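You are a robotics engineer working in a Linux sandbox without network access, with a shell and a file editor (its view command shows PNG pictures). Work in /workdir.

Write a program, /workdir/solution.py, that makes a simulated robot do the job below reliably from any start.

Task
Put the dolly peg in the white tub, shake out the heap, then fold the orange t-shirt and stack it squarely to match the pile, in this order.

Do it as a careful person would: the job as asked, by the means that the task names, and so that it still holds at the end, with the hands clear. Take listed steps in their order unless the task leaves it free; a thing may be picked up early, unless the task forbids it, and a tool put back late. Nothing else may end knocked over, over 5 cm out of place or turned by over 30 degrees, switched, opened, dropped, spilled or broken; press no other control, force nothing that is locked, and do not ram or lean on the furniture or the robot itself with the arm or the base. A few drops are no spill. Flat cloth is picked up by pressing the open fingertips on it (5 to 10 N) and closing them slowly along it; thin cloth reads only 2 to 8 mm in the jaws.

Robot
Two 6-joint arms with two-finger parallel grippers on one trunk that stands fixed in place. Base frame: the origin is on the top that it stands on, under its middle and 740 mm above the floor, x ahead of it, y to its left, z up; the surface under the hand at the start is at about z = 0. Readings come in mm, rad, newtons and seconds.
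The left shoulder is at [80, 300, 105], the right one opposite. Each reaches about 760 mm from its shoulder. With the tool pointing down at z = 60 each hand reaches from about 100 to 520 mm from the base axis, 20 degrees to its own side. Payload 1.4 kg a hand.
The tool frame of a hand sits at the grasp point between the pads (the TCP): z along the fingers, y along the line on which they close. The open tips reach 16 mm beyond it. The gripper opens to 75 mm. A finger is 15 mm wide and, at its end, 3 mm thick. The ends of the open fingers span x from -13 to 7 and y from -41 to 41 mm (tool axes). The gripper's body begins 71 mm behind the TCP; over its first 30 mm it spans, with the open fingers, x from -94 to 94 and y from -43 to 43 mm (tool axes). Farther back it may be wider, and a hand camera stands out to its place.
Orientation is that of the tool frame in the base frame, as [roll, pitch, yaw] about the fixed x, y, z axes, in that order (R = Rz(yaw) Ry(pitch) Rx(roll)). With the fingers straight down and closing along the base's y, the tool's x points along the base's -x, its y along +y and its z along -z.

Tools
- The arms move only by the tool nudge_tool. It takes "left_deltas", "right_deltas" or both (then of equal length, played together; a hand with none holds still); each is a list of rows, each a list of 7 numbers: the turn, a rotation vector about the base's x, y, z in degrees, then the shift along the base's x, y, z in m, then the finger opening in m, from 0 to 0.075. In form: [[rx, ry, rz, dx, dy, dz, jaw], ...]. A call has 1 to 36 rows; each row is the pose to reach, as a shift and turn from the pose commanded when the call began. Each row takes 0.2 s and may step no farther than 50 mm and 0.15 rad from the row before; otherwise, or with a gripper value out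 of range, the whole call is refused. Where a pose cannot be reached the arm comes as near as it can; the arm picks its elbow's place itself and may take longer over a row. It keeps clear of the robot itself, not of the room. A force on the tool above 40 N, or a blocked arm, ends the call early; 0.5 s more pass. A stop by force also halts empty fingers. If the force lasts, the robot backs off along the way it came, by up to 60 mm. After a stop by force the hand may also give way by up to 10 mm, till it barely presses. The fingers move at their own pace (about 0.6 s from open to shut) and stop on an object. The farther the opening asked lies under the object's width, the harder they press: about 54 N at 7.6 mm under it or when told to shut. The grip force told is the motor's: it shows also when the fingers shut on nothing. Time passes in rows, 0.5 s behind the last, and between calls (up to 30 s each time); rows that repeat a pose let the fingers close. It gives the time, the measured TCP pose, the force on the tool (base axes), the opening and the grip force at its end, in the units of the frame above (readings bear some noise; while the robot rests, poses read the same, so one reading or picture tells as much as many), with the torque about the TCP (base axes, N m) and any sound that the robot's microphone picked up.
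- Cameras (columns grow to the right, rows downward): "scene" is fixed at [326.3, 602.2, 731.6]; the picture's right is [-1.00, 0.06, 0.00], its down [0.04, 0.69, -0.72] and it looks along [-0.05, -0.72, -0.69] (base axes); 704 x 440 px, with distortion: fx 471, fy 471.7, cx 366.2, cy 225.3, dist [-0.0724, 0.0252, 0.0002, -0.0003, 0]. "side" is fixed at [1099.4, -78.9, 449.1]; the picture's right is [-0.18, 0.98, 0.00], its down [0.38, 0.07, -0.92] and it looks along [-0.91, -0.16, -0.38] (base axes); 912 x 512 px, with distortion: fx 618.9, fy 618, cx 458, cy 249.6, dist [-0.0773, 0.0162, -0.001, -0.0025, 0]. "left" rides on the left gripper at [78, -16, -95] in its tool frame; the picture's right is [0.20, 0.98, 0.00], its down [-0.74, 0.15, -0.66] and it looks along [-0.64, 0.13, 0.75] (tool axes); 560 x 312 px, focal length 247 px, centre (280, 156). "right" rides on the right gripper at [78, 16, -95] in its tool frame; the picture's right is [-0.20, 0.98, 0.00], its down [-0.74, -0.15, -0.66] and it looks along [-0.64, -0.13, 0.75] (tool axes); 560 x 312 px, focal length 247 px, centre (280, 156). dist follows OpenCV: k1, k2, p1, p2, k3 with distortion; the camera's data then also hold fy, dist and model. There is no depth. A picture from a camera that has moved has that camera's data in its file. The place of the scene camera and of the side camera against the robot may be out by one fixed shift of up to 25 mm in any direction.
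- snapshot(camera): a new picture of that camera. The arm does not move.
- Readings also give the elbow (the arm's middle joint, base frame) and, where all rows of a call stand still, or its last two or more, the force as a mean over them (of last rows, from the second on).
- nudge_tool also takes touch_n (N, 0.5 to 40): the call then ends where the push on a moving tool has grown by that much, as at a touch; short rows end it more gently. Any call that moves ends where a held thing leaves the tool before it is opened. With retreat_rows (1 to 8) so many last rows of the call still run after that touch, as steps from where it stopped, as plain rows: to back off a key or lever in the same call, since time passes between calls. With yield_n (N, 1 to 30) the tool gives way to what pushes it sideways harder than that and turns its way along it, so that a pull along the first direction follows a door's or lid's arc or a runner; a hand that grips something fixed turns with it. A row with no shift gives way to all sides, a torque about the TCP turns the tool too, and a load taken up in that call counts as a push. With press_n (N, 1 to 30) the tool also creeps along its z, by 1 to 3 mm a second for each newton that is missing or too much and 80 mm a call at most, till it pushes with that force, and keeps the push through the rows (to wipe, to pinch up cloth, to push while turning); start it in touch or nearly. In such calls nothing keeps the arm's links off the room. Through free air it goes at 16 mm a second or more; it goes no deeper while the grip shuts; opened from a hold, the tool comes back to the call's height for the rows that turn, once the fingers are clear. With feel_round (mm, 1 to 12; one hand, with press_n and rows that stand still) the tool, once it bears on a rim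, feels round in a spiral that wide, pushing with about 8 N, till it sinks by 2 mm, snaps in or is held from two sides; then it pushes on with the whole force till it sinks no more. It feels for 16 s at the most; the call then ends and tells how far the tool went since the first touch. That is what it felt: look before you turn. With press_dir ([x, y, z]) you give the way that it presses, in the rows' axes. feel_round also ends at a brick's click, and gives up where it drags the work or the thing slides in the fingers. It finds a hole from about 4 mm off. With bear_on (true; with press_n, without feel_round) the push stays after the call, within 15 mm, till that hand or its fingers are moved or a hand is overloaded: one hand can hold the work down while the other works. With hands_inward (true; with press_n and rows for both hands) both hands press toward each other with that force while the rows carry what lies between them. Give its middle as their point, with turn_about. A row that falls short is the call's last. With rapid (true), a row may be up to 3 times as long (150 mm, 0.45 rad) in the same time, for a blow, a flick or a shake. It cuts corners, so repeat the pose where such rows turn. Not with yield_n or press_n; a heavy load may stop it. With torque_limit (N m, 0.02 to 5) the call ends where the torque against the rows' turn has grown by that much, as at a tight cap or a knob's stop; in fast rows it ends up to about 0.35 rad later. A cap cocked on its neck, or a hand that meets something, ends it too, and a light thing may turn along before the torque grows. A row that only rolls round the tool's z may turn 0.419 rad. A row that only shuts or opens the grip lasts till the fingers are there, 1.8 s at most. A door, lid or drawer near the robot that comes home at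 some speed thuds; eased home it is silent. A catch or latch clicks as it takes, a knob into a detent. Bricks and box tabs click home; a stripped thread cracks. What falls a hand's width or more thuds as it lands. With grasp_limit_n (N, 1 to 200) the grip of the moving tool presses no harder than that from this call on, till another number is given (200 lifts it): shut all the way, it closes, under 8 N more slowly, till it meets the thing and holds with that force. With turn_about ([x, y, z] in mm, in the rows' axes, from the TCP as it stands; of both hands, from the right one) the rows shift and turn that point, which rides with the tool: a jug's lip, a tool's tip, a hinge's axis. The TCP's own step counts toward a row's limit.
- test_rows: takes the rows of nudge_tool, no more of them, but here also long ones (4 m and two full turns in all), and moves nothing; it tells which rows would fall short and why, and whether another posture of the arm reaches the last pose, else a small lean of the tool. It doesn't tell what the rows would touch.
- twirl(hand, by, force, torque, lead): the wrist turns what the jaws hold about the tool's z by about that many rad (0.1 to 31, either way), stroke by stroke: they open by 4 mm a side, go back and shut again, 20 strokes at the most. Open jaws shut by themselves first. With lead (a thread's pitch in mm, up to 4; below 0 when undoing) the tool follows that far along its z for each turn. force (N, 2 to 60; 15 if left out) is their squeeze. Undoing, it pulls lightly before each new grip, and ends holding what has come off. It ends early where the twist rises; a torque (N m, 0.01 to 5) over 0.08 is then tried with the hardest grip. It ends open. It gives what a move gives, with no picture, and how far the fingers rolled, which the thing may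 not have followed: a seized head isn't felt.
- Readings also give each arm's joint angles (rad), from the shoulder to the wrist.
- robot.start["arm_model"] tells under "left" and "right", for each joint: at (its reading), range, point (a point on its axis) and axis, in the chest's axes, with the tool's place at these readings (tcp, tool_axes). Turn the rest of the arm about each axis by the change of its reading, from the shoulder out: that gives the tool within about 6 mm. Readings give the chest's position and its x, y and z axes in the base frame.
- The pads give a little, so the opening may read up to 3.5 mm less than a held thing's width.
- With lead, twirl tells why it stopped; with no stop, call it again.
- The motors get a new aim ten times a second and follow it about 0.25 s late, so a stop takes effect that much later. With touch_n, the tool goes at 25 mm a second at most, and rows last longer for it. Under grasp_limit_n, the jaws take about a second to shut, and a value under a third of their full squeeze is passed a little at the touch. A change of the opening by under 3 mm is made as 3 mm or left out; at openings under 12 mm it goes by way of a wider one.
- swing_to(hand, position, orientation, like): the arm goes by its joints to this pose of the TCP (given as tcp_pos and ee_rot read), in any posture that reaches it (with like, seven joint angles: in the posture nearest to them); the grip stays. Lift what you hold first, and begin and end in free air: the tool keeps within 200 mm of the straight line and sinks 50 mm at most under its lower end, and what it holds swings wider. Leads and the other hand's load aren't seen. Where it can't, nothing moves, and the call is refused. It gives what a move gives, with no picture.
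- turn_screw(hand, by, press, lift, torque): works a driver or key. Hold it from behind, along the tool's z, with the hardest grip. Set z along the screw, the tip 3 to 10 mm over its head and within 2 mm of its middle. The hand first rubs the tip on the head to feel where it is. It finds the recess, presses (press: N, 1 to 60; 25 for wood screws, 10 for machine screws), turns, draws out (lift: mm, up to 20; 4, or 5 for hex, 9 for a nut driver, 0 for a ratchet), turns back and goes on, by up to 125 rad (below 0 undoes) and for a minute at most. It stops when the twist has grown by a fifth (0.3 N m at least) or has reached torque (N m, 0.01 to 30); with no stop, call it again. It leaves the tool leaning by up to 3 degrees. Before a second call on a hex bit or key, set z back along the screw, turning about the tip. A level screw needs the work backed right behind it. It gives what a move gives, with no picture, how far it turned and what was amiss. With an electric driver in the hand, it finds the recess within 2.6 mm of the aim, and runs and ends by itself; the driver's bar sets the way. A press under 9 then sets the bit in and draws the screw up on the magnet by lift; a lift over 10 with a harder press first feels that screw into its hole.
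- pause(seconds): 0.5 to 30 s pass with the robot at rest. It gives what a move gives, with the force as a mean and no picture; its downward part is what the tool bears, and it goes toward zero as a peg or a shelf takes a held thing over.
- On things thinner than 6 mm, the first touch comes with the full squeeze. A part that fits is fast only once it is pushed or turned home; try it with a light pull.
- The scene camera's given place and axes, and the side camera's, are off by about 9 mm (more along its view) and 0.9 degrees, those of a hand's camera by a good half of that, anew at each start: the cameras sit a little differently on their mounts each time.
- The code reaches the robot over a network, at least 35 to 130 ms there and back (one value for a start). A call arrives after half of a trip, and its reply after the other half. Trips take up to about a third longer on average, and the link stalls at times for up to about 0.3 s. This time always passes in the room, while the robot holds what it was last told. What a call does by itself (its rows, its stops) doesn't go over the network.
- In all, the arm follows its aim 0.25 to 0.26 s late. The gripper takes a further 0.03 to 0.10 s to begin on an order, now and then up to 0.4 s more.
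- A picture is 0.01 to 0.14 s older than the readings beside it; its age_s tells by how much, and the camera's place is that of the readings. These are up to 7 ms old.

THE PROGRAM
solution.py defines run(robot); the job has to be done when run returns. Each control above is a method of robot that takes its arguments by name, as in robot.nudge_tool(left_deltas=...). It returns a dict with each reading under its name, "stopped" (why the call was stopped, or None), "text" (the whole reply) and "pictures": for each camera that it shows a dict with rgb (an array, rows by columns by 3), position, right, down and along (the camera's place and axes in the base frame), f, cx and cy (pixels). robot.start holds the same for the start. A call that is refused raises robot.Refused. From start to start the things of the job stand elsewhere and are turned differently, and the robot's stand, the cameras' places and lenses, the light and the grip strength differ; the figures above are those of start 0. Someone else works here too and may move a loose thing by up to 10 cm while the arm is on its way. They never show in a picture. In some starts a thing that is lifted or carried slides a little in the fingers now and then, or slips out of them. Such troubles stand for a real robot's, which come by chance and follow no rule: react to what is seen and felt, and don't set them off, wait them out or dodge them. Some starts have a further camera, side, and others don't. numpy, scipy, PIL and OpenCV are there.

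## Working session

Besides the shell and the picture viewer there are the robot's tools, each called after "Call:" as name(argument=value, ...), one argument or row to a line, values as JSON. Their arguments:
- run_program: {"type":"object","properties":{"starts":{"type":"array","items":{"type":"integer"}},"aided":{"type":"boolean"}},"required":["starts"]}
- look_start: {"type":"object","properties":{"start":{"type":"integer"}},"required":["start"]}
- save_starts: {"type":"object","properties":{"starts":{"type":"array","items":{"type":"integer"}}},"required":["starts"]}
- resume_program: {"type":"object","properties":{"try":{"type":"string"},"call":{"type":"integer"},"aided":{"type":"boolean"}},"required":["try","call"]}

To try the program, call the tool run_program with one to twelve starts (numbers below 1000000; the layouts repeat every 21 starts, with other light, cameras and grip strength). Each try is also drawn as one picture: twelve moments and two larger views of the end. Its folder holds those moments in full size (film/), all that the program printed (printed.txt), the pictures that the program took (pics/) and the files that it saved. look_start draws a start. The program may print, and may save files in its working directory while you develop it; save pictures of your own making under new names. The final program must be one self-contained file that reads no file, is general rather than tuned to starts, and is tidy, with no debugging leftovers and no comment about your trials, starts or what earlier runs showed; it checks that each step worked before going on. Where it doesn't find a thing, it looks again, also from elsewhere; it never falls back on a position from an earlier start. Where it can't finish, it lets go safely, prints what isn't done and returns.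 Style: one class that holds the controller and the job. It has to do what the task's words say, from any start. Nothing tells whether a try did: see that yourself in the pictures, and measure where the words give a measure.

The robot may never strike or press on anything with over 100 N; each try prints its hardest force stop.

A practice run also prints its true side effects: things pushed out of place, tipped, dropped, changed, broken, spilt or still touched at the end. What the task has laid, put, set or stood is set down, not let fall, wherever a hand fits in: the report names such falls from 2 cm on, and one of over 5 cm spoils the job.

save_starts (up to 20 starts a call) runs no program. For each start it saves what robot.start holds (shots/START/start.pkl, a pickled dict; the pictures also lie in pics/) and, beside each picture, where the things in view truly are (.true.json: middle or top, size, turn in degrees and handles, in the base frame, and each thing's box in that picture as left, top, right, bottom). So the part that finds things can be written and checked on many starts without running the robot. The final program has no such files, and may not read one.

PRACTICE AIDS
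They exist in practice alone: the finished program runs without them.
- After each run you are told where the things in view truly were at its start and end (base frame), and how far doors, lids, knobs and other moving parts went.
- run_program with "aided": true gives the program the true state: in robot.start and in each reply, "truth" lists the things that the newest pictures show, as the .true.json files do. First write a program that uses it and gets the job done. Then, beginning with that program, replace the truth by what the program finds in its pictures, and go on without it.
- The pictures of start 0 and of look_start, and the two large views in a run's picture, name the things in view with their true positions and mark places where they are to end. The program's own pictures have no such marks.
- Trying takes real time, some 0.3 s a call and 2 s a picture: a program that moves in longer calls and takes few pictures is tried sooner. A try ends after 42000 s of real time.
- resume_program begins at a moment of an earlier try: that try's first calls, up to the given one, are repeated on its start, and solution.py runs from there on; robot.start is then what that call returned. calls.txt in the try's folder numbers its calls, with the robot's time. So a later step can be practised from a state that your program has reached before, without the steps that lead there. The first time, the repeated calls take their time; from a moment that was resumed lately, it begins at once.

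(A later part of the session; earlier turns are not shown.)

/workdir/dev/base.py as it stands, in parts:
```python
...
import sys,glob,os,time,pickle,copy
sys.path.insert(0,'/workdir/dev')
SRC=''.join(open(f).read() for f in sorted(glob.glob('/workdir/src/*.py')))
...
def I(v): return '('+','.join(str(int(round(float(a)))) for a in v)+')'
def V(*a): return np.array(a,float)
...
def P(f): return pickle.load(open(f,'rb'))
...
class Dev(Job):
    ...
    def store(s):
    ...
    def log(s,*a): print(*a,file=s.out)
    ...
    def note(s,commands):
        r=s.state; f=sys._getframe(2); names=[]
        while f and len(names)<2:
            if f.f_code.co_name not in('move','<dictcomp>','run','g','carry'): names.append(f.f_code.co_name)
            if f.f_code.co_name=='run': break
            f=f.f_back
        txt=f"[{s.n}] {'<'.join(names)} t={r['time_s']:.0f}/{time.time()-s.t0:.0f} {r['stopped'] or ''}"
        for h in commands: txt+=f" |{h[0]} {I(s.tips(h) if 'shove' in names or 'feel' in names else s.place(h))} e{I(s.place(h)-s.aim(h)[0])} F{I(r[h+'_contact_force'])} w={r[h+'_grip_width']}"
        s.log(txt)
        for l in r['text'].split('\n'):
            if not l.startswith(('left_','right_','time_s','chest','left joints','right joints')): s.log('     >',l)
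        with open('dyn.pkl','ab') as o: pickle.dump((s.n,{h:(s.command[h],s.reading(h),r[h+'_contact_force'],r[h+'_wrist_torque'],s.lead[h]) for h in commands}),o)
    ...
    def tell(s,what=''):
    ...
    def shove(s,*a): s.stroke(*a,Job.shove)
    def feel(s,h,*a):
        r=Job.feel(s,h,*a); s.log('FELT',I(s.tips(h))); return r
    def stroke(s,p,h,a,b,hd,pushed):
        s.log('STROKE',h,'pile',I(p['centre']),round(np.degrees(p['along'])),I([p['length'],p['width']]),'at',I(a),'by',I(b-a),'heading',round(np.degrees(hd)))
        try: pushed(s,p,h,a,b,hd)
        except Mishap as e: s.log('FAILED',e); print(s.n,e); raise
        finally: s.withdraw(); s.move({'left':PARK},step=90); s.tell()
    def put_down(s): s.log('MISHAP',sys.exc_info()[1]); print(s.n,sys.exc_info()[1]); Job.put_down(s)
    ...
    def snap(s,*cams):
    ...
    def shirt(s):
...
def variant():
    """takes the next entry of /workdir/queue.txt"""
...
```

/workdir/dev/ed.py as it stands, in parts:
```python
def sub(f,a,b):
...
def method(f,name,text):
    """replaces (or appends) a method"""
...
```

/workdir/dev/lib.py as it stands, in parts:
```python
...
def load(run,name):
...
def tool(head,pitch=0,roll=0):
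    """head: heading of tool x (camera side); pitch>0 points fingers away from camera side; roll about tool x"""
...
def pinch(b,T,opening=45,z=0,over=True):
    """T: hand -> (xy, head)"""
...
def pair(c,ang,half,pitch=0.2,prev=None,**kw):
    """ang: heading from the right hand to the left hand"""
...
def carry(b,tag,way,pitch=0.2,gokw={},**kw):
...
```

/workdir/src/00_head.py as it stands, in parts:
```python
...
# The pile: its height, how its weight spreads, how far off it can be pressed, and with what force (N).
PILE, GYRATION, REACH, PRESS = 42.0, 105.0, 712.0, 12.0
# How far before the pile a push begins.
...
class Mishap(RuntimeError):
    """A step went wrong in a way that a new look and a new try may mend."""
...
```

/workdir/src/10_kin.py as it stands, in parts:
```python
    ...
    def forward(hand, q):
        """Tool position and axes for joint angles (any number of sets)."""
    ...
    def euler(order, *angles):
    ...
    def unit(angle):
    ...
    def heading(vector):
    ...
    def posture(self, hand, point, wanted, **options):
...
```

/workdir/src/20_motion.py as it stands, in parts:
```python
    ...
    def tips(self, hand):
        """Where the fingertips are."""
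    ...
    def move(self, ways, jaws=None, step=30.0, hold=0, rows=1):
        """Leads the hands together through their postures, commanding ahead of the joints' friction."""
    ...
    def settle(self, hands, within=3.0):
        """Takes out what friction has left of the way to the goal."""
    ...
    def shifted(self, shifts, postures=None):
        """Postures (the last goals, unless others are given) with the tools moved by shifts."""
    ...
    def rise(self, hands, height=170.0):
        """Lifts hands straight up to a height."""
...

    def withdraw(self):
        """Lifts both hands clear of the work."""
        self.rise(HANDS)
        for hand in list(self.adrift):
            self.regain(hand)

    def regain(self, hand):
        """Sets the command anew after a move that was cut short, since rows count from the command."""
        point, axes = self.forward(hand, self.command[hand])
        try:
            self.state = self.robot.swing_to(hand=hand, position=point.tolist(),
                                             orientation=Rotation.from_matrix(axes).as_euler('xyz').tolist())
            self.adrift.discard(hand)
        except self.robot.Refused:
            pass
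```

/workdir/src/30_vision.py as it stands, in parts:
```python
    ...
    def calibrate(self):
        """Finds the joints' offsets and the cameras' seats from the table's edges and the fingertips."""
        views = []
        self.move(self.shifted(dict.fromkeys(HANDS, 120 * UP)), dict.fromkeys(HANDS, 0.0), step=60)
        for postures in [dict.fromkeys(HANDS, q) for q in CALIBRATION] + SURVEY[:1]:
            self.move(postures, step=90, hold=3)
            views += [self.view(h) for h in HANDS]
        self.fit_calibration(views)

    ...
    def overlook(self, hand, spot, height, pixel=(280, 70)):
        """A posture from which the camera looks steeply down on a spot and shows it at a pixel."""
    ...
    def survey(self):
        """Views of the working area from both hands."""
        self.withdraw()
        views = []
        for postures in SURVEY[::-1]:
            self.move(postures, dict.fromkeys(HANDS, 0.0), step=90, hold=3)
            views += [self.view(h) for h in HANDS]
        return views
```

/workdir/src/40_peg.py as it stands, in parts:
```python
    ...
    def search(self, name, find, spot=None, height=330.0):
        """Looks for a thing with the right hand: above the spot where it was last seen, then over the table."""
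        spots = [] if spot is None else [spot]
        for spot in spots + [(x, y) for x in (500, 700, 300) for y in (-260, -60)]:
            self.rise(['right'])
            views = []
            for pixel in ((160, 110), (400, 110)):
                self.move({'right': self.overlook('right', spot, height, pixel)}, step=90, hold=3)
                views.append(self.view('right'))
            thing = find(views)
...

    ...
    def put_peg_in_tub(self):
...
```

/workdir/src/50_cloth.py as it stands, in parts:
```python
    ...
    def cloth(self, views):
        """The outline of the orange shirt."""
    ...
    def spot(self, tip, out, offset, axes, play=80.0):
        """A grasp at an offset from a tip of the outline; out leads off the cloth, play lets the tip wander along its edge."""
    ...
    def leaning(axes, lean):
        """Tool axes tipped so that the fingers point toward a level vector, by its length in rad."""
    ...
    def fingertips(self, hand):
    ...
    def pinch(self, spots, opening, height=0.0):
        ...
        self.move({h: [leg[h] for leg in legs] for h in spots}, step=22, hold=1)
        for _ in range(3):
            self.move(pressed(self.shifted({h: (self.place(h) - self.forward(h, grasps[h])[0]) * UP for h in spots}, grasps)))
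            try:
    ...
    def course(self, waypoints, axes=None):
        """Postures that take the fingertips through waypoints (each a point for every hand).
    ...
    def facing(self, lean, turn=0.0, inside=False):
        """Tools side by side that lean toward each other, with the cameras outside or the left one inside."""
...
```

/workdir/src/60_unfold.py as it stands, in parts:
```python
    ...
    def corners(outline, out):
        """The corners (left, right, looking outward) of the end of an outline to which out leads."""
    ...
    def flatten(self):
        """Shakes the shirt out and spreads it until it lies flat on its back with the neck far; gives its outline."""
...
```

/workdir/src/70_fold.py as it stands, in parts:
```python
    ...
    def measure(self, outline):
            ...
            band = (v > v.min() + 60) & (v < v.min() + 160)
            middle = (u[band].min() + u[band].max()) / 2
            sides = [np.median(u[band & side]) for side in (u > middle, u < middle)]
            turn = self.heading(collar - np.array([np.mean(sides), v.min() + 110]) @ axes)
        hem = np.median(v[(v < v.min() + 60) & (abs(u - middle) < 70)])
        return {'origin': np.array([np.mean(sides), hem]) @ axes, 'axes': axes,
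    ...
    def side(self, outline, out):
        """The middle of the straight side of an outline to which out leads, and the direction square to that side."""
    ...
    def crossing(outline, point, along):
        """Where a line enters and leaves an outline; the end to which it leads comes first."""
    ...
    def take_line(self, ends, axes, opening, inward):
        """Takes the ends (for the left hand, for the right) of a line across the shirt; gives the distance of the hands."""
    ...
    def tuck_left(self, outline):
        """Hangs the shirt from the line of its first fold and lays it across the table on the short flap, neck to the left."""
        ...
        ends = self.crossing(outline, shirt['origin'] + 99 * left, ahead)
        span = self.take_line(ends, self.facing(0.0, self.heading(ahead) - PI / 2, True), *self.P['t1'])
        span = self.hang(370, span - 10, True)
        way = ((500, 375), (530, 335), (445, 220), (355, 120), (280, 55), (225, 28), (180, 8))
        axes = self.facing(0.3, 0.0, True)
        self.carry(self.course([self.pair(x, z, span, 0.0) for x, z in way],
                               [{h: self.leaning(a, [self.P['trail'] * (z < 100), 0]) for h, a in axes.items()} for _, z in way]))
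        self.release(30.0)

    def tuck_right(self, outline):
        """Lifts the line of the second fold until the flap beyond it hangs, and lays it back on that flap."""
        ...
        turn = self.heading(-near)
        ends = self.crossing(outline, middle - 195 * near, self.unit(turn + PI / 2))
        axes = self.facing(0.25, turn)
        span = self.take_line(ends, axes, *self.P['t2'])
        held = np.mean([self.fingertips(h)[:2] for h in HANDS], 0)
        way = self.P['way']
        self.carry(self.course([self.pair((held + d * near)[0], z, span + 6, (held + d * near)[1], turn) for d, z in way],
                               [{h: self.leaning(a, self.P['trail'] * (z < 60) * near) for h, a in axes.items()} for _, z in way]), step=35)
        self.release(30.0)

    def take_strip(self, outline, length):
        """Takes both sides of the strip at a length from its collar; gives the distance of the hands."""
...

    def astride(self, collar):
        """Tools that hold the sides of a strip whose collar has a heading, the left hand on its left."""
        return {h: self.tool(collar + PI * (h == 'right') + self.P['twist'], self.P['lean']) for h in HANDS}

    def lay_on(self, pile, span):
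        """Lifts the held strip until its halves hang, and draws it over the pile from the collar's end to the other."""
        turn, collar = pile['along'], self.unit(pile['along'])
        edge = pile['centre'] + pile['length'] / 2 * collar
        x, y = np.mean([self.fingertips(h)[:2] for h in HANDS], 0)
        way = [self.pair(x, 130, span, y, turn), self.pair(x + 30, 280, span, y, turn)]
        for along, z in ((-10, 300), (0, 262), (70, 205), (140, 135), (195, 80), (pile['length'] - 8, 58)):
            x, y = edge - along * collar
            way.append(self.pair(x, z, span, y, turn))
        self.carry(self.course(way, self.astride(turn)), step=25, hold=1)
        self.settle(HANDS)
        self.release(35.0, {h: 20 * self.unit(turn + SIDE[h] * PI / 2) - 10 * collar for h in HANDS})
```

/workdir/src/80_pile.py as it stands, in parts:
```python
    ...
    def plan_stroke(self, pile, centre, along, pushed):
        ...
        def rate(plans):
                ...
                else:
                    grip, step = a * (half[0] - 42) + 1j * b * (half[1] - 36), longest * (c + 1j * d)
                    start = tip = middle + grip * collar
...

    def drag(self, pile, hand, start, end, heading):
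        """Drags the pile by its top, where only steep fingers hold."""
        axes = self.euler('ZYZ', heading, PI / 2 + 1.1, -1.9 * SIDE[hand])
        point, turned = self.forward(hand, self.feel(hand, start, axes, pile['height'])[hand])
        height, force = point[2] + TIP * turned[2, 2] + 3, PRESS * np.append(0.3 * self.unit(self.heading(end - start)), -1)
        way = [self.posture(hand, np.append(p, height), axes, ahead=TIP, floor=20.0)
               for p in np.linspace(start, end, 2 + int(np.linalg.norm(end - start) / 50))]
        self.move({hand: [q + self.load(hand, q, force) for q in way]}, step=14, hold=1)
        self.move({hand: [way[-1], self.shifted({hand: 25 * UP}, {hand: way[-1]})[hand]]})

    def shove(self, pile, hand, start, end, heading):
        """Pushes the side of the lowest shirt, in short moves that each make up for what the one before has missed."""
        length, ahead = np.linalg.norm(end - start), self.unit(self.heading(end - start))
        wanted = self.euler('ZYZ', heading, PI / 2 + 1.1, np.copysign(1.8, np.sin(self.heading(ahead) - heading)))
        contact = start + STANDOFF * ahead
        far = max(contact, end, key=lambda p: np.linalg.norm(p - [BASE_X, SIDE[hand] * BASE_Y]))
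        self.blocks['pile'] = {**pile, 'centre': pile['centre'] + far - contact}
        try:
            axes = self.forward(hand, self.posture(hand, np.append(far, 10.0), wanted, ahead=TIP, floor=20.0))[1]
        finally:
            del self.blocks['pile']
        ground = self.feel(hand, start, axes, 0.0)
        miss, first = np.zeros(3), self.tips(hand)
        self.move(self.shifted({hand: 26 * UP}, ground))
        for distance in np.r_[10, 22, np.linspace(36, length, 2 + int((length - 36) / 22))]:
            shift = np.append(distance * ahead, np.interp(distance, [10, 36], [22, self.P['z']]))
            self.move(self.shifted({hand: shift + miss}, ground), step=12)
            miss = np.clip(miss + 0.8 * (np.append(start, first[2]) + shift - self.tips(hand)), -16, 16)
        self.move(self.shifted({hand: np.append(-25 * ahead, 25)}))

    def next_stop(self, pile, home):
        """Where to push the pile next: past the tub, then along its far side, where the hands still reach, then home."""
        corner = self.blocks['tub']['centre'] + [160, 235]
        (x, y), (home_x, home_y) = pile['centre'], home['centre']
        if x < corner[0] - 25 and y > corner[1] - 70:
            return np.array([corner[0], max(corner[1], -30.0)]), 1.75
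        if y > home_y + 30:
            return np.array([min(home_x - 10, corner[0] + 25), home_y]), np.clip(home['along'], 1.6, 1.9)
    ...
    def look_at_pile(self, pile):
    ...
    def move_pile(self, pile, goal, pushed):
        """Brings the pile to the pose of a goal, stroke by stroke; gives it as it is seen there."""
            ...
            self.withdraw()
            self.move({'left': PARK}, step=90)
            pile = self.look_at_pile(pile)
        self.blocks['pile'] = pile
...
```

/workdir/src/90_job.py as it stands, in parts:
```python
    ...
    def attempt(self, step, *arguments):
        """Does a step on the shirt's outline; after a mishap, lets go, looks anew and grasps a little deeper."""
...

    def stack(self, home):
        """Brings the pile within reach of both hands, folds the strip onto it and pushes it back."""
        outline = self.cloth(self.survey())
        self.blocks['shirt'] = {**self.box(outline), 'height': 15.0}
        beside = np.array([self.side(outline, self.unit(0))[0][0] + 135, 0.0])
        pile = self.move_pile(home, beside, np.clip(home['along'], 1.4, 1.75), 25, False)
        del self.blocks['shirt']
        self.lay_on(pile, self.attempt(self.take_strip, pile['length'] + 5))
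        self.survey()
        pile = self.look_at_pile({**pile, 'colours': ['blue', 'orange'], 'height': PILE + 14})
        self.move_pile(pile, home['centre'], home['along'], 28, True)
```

```bash
cd /workdir && cat > /tmp/e.py <<'E'
import sys; sys.path.insert(0,'/workdir/dev')
from ed import *
method('80','feel','''
    def set_down(self, hand, spot, axes, height, force):
        """Presses shut fingertips on what lies at a height; gives the posture in which they touch it."""
        high, low, near, on = (self.posture(hand, np.append(spot, height + z), axes, ahead=TIP, floor=20.0) for z in (110, 40, 12, 0))
        self.travel({HANDS[hand == 'left']: PARK})
        self.move({hand: [high, low]}, {hand: 0.0}, step=90, hold=1)
        self.move({hand: [near, on, on + self.load(hand, on, -force * UP)]}, step=16, hold=1)
        if abs(self.tips(hand)[2] - height) > 14:
            raise Mishap('the fingers have come down on something else')
        return on
''')
method('80','drag','''
    def drag(self, pile, hand, start, end, heading):
        """Drags the pile by its top, where only steep fingers hold."""
        axes, height = self.euler('ZYZ', heading, PI / 2 + 1.1, -1.9 * SIDE[hand]), pile['height'] - 4
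        force = PRESS * np.append(0.5 * self.unit(self.heading(end - start)), -1)
        way = [self.posture(hand, np.append(p, height), axes, ahead=TIP, floor=20.0) for p in np.linspace(start, end, 4)]
        self.set_down(hand, start, axes, height, PRESS)
        self.move({hand: [q + self.load(hand, q, force) for q in way]}, step=14, hold=1)
        self.move({hand: [way[-1], self.shifted({hand: 25 * UP}, {hand: way[-1]})[hand]]})
''')
method('80','shove','''
    def shove(self, pile, hand, start, end, heading):
        """Pushes the side of the lowest shirt, in short moves that each make up for what the one before has missed.

        Pushing outward, the fingertips keep just off the table, where they would jam; sideways they slide on it.
        """
        length, ahead = np.linalg.norm(end - start), self.unit(self.heading(end - start))
        wanted = self.euler('ZYZ', heading, PI / 2 + 1.1, np.copysign(1.8, np.sin(self.heading(ahead) - heading)))
        contact, base = start + STANDOFF * ahead, np.array([BASE_X, SIDE[hand] * BASE_Y])
        far = max(contact, end, key=lambda p: np.linalg.norm(p - base))
        sideways = np.linalg.norm(far - base) > 580 and ahead @ self.unit(self.heading(far - base)) < 0.68
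        self.blocks['pile'] = {**pile, 'centre': pile['centre'] + far - contact}
        try:
            axes = self.forward(hand, self.posture(hand, np.append(far, 6.0), wanted, ahead=TIP, floor=20.0))[1]
        finally:
            del self.blocks['pile']
        ground = {hand: self.set_down(hand, start, axes, 0.0, 6.0)}
        miss, level = np.zeros(3), self.tips(hand)[2]
        self.move(self.shifted({hand: (level + (-8 if sideways else 24)) * UP}, ground))
        for distance in np.r_[10, 22, np.linspace(36, length, 2 + int((length - 36) / 22))]:
            shift = np.append(distance * ahead, level + (-8 if sideways else np.interp(distance, [10, 36], [20, 12])))
            self.move(self.shifted({hand: shift + miss}, ground), step=12)
            off = np.append(start, 0) + shift - self.tips(hand)
            off[2] = min(off[2] + 11, 0) if sideways else off[2]
            miss = np.clip(miss + 0.8 * off, -20, 20)
        self.move(self.shifted({hand: np.append(-25 * ahead, 30)}))
''')
sub('80',"self.move({'left': PARK}, step=90)\n            pile","self.travel({'left': PARK})\n            pile")
sub('80',"grip, step = a * (half[0] - 42) + 1j * b * (half[1] - 36)","grip, step = a * (half[0] - 48) + 1j * b * (half[1] - 38)")
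sub('00',"712.0, 12.0","712.0, 11.0")
method('20','withdraw','''
    def withdraw(self):
        """Lifts both hands clear of the work."""
        for _ in range(3):
            try:
                self.rise(HANDS)
                break
            except Mishap:
                pass
        for hand in list(self.adrift):
            self.regain(hand)

    def travel(self, postures, jaws=None, hold=0):
        """Moves through free air, and takes the way up again where it is cut short."""
        for step in (90, 45, 30):
            try:
                return self.move(postures, jaws, step=step, hold=hold)
            except Mishap:
                self.withdraw()
        raise RuntimeError('an arm is stuck')
''')
sub('30',"self.move(postures, dict.fromkeys(HANDS, 0.0), step=90, hold=3)","self.travel(postures, dict.fromkeys(HANDS, 0.0), hold=3)")
sub('30',"self.move(postures, step=90, hold=3)","self.travel(postures, hold=3)")
sub('40',"            self.rise(['right'])\n            views = []","            self.withdraw()\n            views = []")
sub('40',"self.move({'right': self.overlook('right', spot, height, pixel)}, step=90, hold=3)","self.travel({'right': self.overlook('right', spot, height, pixel)}, hold=3)")
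sub('70',"self.facing(0.0, self.heading(ahead) - PI / 2, True), *self.P['t1'])","self.facing(0.0, self.heading(ahead) - PI / 2, True), 42.0, 24.0)")
sub('70','''        way = ((500, 375), (530, 335), (445, 220), (355, 120), (280, 55), (225, 28), (180, 8))
        axes = self.facing(0.3, 0.0, True)
        self.carry(self.course([self.pair(x, z, span, 0.0) for x, z in way],
                               [{h: self.leaning(a, [self.P['trail'] * (z < 100), 0]) for h, a in axes.items()} for _, z in way]))
''','''        way = ((585, 375), (620, 335), (540, 220), (452, 120), (378, 55), (324, 28), (280, 8))
        self.carry(self.course([self.pair(x, z, span, 128.0) for x, z in way], self.facing(0.3, 0.0, True)))
''')
sub('70',"axes, *self.P['t2'])","axes, 42.0, 24.0)")
sub('70',"middle - 195 * near","middle - 198 * near")
sub('70','''        way = self.P['way']
''','''        way = ((50, 85), (120, 150), (180, 150), (150, 90), (95, 48), (45, 24), (12, 8))
''')
sub('70',''' for d, z in way],
                               [{h: self.leaning(a, self.P['trail'] * (z < 60) * near) for h, a in axes.items()} for _, z in way]), step=35)''',''' for d, z in way],
                               axes), step=35)''')
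method('70','take_strip','')
method('70','astride','''
    def astride(self, collar):
        """Tools that hold the two sides of a strip whose collar has a heading, the left hand on the far side."""
        return {'left': self.tool(collar - self.P['tl'], 0.25), 'right': self.tool(collar + PI - self.P['tr'], 0.25)}

    def pleat(self, outline, length):
        """Lifts the strip at a length from its collar, draws the hem's end after it, and lays it back on that end."""
        middle, near = self.side(outline, self.unit(PI))
        collar = near[::-1] * [1, -1]
        ends = self.crossing(outline, middle + (((outline - middle) @ collar).max() - length) * collar, -near)
        turn = self.heading(collar)
        span = self.take_line(ends, self.astride(turn), *self.P['t3'])
        held = np.mean([self.fingertips(h)[:2] for h in HANDS], 0)
        way = np.array([(45, 75), (105, 135), (135, 135), (105, 80), (58, 44)]) * self.P['size']
        way = [(*(held + d * collar), z) for d, z in (*way, (self.P['end'], 12))]
        self.carry(self.course([self.pair(x, z, span + 6, y, turn - PI) for x, y, z in way], self.astride(turn)), step=30)
        self.release(34.0)
''')
method('70','lay_on','''
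    def lay_on(self, outline, pile):
        """Takes the folded shirt by the corners of its fold and draws it, low, up onto the pile."""
        near = self.side(outline, self.unit(PI))[1]
        fold, turn, collar = near[::-1] * [-1, 1], pile['along'], self.unit(pile['along'])
        axes, (opening, inward) = self.astride(self.heading(-fold)), self.P['t4']
        self.pinch({h: self.spot(tip, fold - SIDE[h] * near, 17 * SIDE[h] * near - inward * fold, axes[h])
                    for h, tip in zip(HANDS, self.corners(outline, fold))}, opening)
        left, right = (self.fingertips(h)[:2] for h in HANDS)
        span, z = np.linalg.norm(left - right) + 4, self.P['low']
        x, y = (left + right) / 2
        way = [self.pair(x, z + 8, span, y - 10, turn - PI)]
        for part, height in ((0.7, z + 8), (0.0, z), (-0.6, z), (-1.0, PILE + 10)):
            x, y = pile['centre'] + part * (pile['length'] / 2 - inward - 8) * collar
            way.append(self.pair(x, height, span, y, turn - PI))
        self.carry(self.course(way, self.astride(turn)), step=22, hold=1)
        self.settle(HANDS)
        self.release(34.0, {h: 14 * SIDE[h] * self.unit(turn - PI / 2) - 8 * collar for h in HANDS})
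''')
sub('70','''        for _ in range(3):
            axes = np.array''','''        for _ in range(3):
            axes = np.array''')
sub('70','''            middle = (u[band].min() + u[band].max()) / 2
''','''            if band.sum() < 20:
                raise Mishap('the shirt does not lie as it should')
            middle = (u[band].min() + u[band].max()) / 2
''')
sub('70',"hem = np.median(v[(v < v.min() + 60) & (abs(u - middle) < 70)])","hem = np.median(np.append(v[(v < v.min() + 60) & (abs(u - middle) < 70)], v.min()))")
method('90','fold','''
    def fold(self, pile):
        """Folds both sides of the flat shirt under, and then its lower half."""
        self.attempt(self.tuck_left)
        self.attempt(self.tuck_right)
        self.attempt(self.pleat, pile['length'] + 10)
''')
method('90','stack','''
    def stack(self, home):
        """Brings the pile within reach of both hands, draws the folded shirt onto it and pushes it back."""
        outline = self.cloth(self.survey())
        middle, near = self.side(outline, self.unit(PI))
        packet = self.blocks['shirt'] = {**self.box(outline), 'height': 15.0}
        fold = near[::-1] * [-1, 1]
        beside = packet['centre'] + (((outline - packet['centre']) @ fold).max() + home['length'] / 2 + 26) * fold
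        pile = self.move_pile(home, {'centre': beside, 'along': self.heading(-fold)}, False)
        del self.blocks['shirt']
        self.attempt(self.lay_on, pile)
        self.survey()
        pile = self.look_at_pile({**pile, 'colours': ['blue', 'orange'], 'height': PILE + 14})
        self.move_pile(pile, home, True)
''')
sub('dev/base.py','''    def feel(s,h,*a):
        r=Job.feel(s,h,*a)''','''    def set_down(s,h,*a):
        r=Job.set_down(s,h,*a)''')
sub('dev/base.py',"'feel' in names","'set_down' in names")
sub('dev/base.py',"s.move({'left':PARK},step=90); s.tell()","s.travel({'left':PARK}); s.tell()")
E
python3 /tmp/e.py && cat > dev/full.py <<'E'
import sys,traceback; sys.path.insert(0,'/workdir/dev')
from base import *
DEFAULT=dict(t3=(42,20),t4=(40,13),tl=0.75,tr=1.25,size=1.0,end=0,low=60)
class D(Dev):
    def lay_on(s,o,p):
        s.log('LAY',I(p['centre']),round(np.degrees(p['along']))); Job.lay_on(s,o,p); s.tell('laid')
    def release(s,*a,**k):
        s.log('RELEASE',s.n,sys._getframe(1).f_code.co_name); s.snap('scene'); Job.release(s,*a,**k)
    def hang(s,*a):
        r=Job.hang(s,*a); s.log('HUNG',s.n,sys._getframe(1).f_code.co_name,round(r)); return r
    def survey(s):
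        if time.time()-s.t0>s.P.get('cap',4300): raise RuntimeError('dev time')
        v=Job.survey(s); s.log('LOOK',s.n,sys._getframe(1).f_code.co_name); s.snap('side'); s.shirt(); return v
    def measure(s,o):
        m=Job.measure(s,o); s.log('MEASURE',I(m['origin']),m['axes'][1],I([m['width'],m['length'],cv2.contourArea(o)])); return m
def run(robot):
    j=D(robot); j.P=dict(DEFAULT); j.P.update(variant()); j.log('P',j.P)
    try:
        j.calibrate(); j.put_peg_in_tub(); home=j.look_at_pile(j.search('pile',j.find_pile,V(700,-200))); j.home=j.blocks['pile']=home; j.log('HOME',I(home['centre']),round(np.degrees(home['along'])),I([home['length'],home['width']]))
        j.flatten(); j.fold(home)
        j.stack(home); j.tell('end')
    except Exception as e: print(j.n,repr(e)); j.log(traceback.format_exc()); j.snap('scene','side')
    j.store()
E
cat > dev/dr.py <<'E'
import sys,traceback; sys.path.insert(0,'/workdir/dev')
from full import *
def rect(x0,x1,y0,y1): return np.float32(np.concatenate([np.linspace(a,b,150) for a,b in (((x0,y0),(x0,y1)),((x0,y1),(x1,y1)),((x1,y1),(x1,y0)),((x1,y0),(x0,y0)))]))
def run(robot):
    j=Dev(robot); j.P=dict(DEFAULT); j.P.update(eval('dict('+os.environ.get('PP','')+')')); j.move(SURVEY[0],step=90)
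    W=os.environ.get('W','1234')
    if '1' in W: j.tuck_left(rect(160,595,-112,202)); j.withdraw(); j.move(SURVEY[0],step=90)
    if '2' in W: j.tuck_right(rect(275,620,-90,345)); j.withdraw(); j.move(SURVEY[0],step=90)
    if '3' in W: j.pleat(rect(280,470,-90,345),234); j.withdraw(); j.move(SURVEY[0],step=90)
    if '4' in W: p=j.blocks['pile']={'centre':V(375,-28),'along':PI/2,'length':225,'width':187,'height':42}; j.lay_on(rect(280,470,111,345),p); j.withdraw(); j.move(SURVEY[0],step=90)
E
mkdir -p backup && cp -r src backup/src_ctx10 && SOL=/workdir/dev/dr.py python3 dev/dry.py 3 2>/dev/null | sed -e 's/send<//' | cut -c1-150
```

```text
[1] send  |l (334,246,363) |r (332,-113,341) gap (280,100,92) (60,-59,-55)(15,-58,80) (9,85,-52)(4,52,86)
[2] pinch  |l (563,147,57) |r (185,140,67) gap (29,100,167) (57,-21,-79)(-77,19,-61) (-38,16,-91)(-89,22,41)
[3] pinch  |l (561,147,44) |r (189,146,46) gap (36,100,189) (54,-20,-82)(-80,20,-57) (-33,11,-94)(-92,17,34)
[4] pinch  |l (528,157,-25) |r (191,136,-12) gap (32,100,182) (45,-13,-88)(-85,24,-47) (-20,2,-98)(-96,18,20)
[5] pinch  |l (537,155,-63) |r (190,134,-42) gap (42,100,177) (45,-13,-88)(-85,24,-47) (-20,2,-98)(-96,18,20)
[6] pinch  |l (537,155,-63) |r (190,134,-42) gap (44,100,177) (45,-13,-88)(-85,24,-47) (-20,2,-98)(-96,18,20)
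[7] pinch  |l (562,147,49) |r (182,145,53) gap (32,100,183) (54,-16,-83)(-80,22,-56) (-22,7,-97)(-96,18,23)
[8] hang  |l (313,237,378) |r (320,-151,378) gap (31,100,67) (67,-31,-68)(-7,-93,36) (54,51,-67)(11,-83,-55)
[9] shake  |l (320,239,378) |r (320,-151,378) gap (247,100,143) (67,-31,-68)(-7,-93,36) (54,51,-67)(11,-83,-55)
[10] tuck_left  |l (279,382,21) |r (282,-121,23) gap (254,100,113) (-3,-30,-95)(1,-95,30) (-6,28,-96)(1,-96,-28)
[11] release  |l (279,382,21) |r (282,-121,23) gap (318,100,113) (-3,-30,-95)(1,-95,30) (-6,28,-96)(1,-96,-28)
[12] release  |l (277,381,95) |r (280,-123,96) gap (319,100,110) (-3,-30,-95)(1,-95,30) (-6,28,-96)(1,-96,-28)
[13] rise  |l (279,375,179) |r (279,-125,178) gap (307,100,117) (19,-20,-96)(0,-98,20) (-2,30,-96)(4,-95,-30)
[14] send  |l (333,243,374) |r (329,-117,348) gap (312,100,44) (60,-59,-55)(15,-58,80) (9,85,-52)(4,52,86)
[15] pinch  |l (475,325,60) |r (475,-69,60) gap (213,100,64) (0,-25,-97)(0,97,-25) (0,25,-97)(0,-97,-25)
[16] pinch  |l (474,325,40) |r (476,-68,53) gap (213,100,187) (0,-25,-97)(0,97,-25) (0,25,-97)(0,-97,-25)
[17] pinch  |l (466,325,-5) |r (463,-76,-9) gap (214,100,180) (-4,-25,-97)(-1,97,-25) (-4,22,-97)(-1,-97,-22)
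[18] pinch  |l (465,325,-28) |r (465,-75,-37) gap (217,100,176) (-4,-25,-97)(-1,97,-25) (-4,22,-97)(-1,-97,-22)
[19] pinch  |l (465,325,-28) |r (465,-75,-37) gap (217,100,176) (-4,-25,-97)(-1,97,-25) (-4,22,-97)(-1,-97,-22)
[20] pinch  |l (473,325,51) |r (472,-70,52) gap (215,100,183) (0,-25,-97)(0,97,-25) (0,25,-97)(0,-97,-25)
[21] tuck_right  |l (471,325,22) |r (471,-71,22) gap (215,100,95) (3,-25,-97)(1,97,-25) (4,26,-96)(0,-97,-26)
[22] release  |l (471,325,22) |r (471,-71,22) gap (221,100,176) (3,-25,-97)(1,97,-25) (4,26,-96)(0,-97,-26)
[23] release  |l (458,324,98) |r (460,-77,96) gap (224,100,176) (3,-25,-97)(1,97,-25) (4,26,-96)(0,-97,-26)
[24] rise  |l (456,327,179) |r (456,-76,180) gap (227,100,171) (17,-24,-95)(2,97,-24) (15,31,-94)(2,-95,-31)
[25] send  |l (334,246,363) |r (333,-116,340) gap (261,100,67) (60,-59,-55)(15,-58,80) (9,85,-52)(4,52,86)
[26] pinch  |l (454,116,60) |r (292,105,58) gap (35,100,69) (-13,-40,-91)(41,81,-41) (54,40,-74)(-61,-41,-67)
[27] pinch  |l (454,116,39) |r (291,105,37) gap (42,100,154) (-15,-38,-91)(43,81,-41) (51,40,-76)(-64,-41,-65)
[28] pinch  |l (446,122,-8) |r (269,77,-22) gap (28,100,152) (-19,-33,-92)(40,83,-38) (47,28,-84)(-68,-49,-54)
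[29] pinch  |l (445,123,-33) |r (273,86,-56) gap (65,100,147) (-19,-33,-92)(40,83,-38) (47,28,-84)(-68,-49,-54)
[30] pinch  |l (445,123,-33) |r (273,86,-56) gap (75,100,147) (-19,-33,-92)(40,83,-38) (47,28,-84)(-68,-49,-54)
[31] pinch  |l (450,113,51) |r (293,105,47) gap (38,100,153) (-13,-37,-92)(41,83,-39) (52,38,-76)(-64,-41,-65)
[32] pleat  |l (463,109,25) |r (291,106,28) gap (36,100,155) (-18,-36,-92)(60,69,-39) (44,36,-82)(-84,-17,-52)
[33] release  |l (463,109,25) |r (291,106,28) gap (39,100,155) (-18,-36,-92)(60,69,-39) (44,36,-82)(-84,-17,-52)
[34] release  |l (454,118,103) |r (290,105,100) gap (33,100,160) (-14,-40,-91)(61,69,-40) (45,40,-80)(-83,-14,-54)
[35] rise  |l (452,119,180) |r (289,102,180) gap (41,100,172) (0,-46,-89)(61,71,-36) (52,43,-73)(-78,-11,-62)
[36] send  |l (334,246,363) |r (329,-117,347) gap (48,100,73) (60,-59,-55)(15,-58,80) (9,85,-52)(4,52,86)
[37] pinch  |l (456,126,60) |r (289,124,60) gap (32,50,66) (-5,-36,-93)(61,73,-31) (62,31,-72)(-78,9,-62)
[38] pinch  |l (454,127,40) |r (289,126,47) gap (35,39,160) (-4,-33,-94)(61,74,-29) (64,25,-73)(-76,13,-63)
[39] pinch  |l (430,135,-7) |r (275,102,-16) gap (27,1,172) (-6,-20,-98)(54,82,-20) (55,-6,-83)(-84,-5,-55)
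[40] pinch  |l (444,130,-22) |r (279,111,-46) gap (37,-9,180) (-12,-13,-99)(57,80,-17) (46,-4,-89)(-89,-5,-46)
[41] pinch  |l (444,130,-22) |r (279,111,-46) gap (37,-9,182) (-12,-13,-99)(57,80,-17) (46,-4,-89)(-89,-5,-46)
[42] pinch  |l (456,125,43) |r (289,124,51) gap (31,12,168) (7,-27,-96)(61,77,-18) (65,-6,-76)(-76,-2,-65)
[43] lay_on  |l (461,-117,65) |r (291,-125,67) gap (11,44,69) (-3,-51,-86)(59,69,-43) (46,14,-88)(-82,-32,-48)
[44] settle  |l (450,-105,67) |r (284,-119,65) gap (37,54,73) (-3,-51,-86)(59,69,-43) (46,14,-88)(-82,-32,-48)
[45] release  |l (450,-105,67) |r (284,-119,65) gap (37,54,73) (-3,-51,-86)(59,69,-43) (46,14,-88)(-82,-32,-48)
[46] release  |l (473,-122,143) |r (271,-131,139) gap (58,70,63) (7,-61,-79)(61,65,-45) (47,15,-87)(-81,-32,-49)
[47] rise  |l (472,-121,179) |r (270,-132,177) gap (58,100,84) (11,-66,-74)(62,63,-47) (48,18,-86)(-80,-32,-51)
[48] send  |l (329,244,359) |r (336,-116,340) gap (80,100,106) (60,-59,-55)(15,-58,80) (9,85,-52)(4,52,86)
```

```bash
cd /workdir; ls; wc -l src/*.py dev/*.py; cat queue.txt
```

```text
backup
dev
pics
queue.txt
runs
shots
solution.py
src
start0
view
    82 src/00_head.py
   130 src/10_kin.py
   158 src/20_motion.py
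   213 src/30_vision.py
    80 src/40_peg.py
   131 src/50_cloth.py
   174 src/60_unfold.py
   102 src/70_fold.py
   154 src/80_pile.py
    32 src/90_job.py
    92 dev/base.py
    44 dev/cal.py
    40 dev/cal2.py
    33 dev/cal3.py
    17 dev/col.py
    38 dev/coll.py
    21 dev/cov.py
    42 dev/design.py
    42 dev/design2.py
    10 dev/dr.py
    16 dev/dry.py
    22 dev/dyn.py
    11 dev/ed.py
    23 dev/full.py
    29 dev/kin.py
    10 dev/lab.py
   226 dev/lib.py
    12 dev/looks.py
    43 dev/mock.py
    18 dev/montage.py
    17 dev/orth.py
    16 dev/ov.py
    34 dev/plan.py
    28 dev/show.py
     8 dev/sides.py
    20 dev/sv.py
    20 dev/touch.py
    15 dev/trk.py
  2203 total
```

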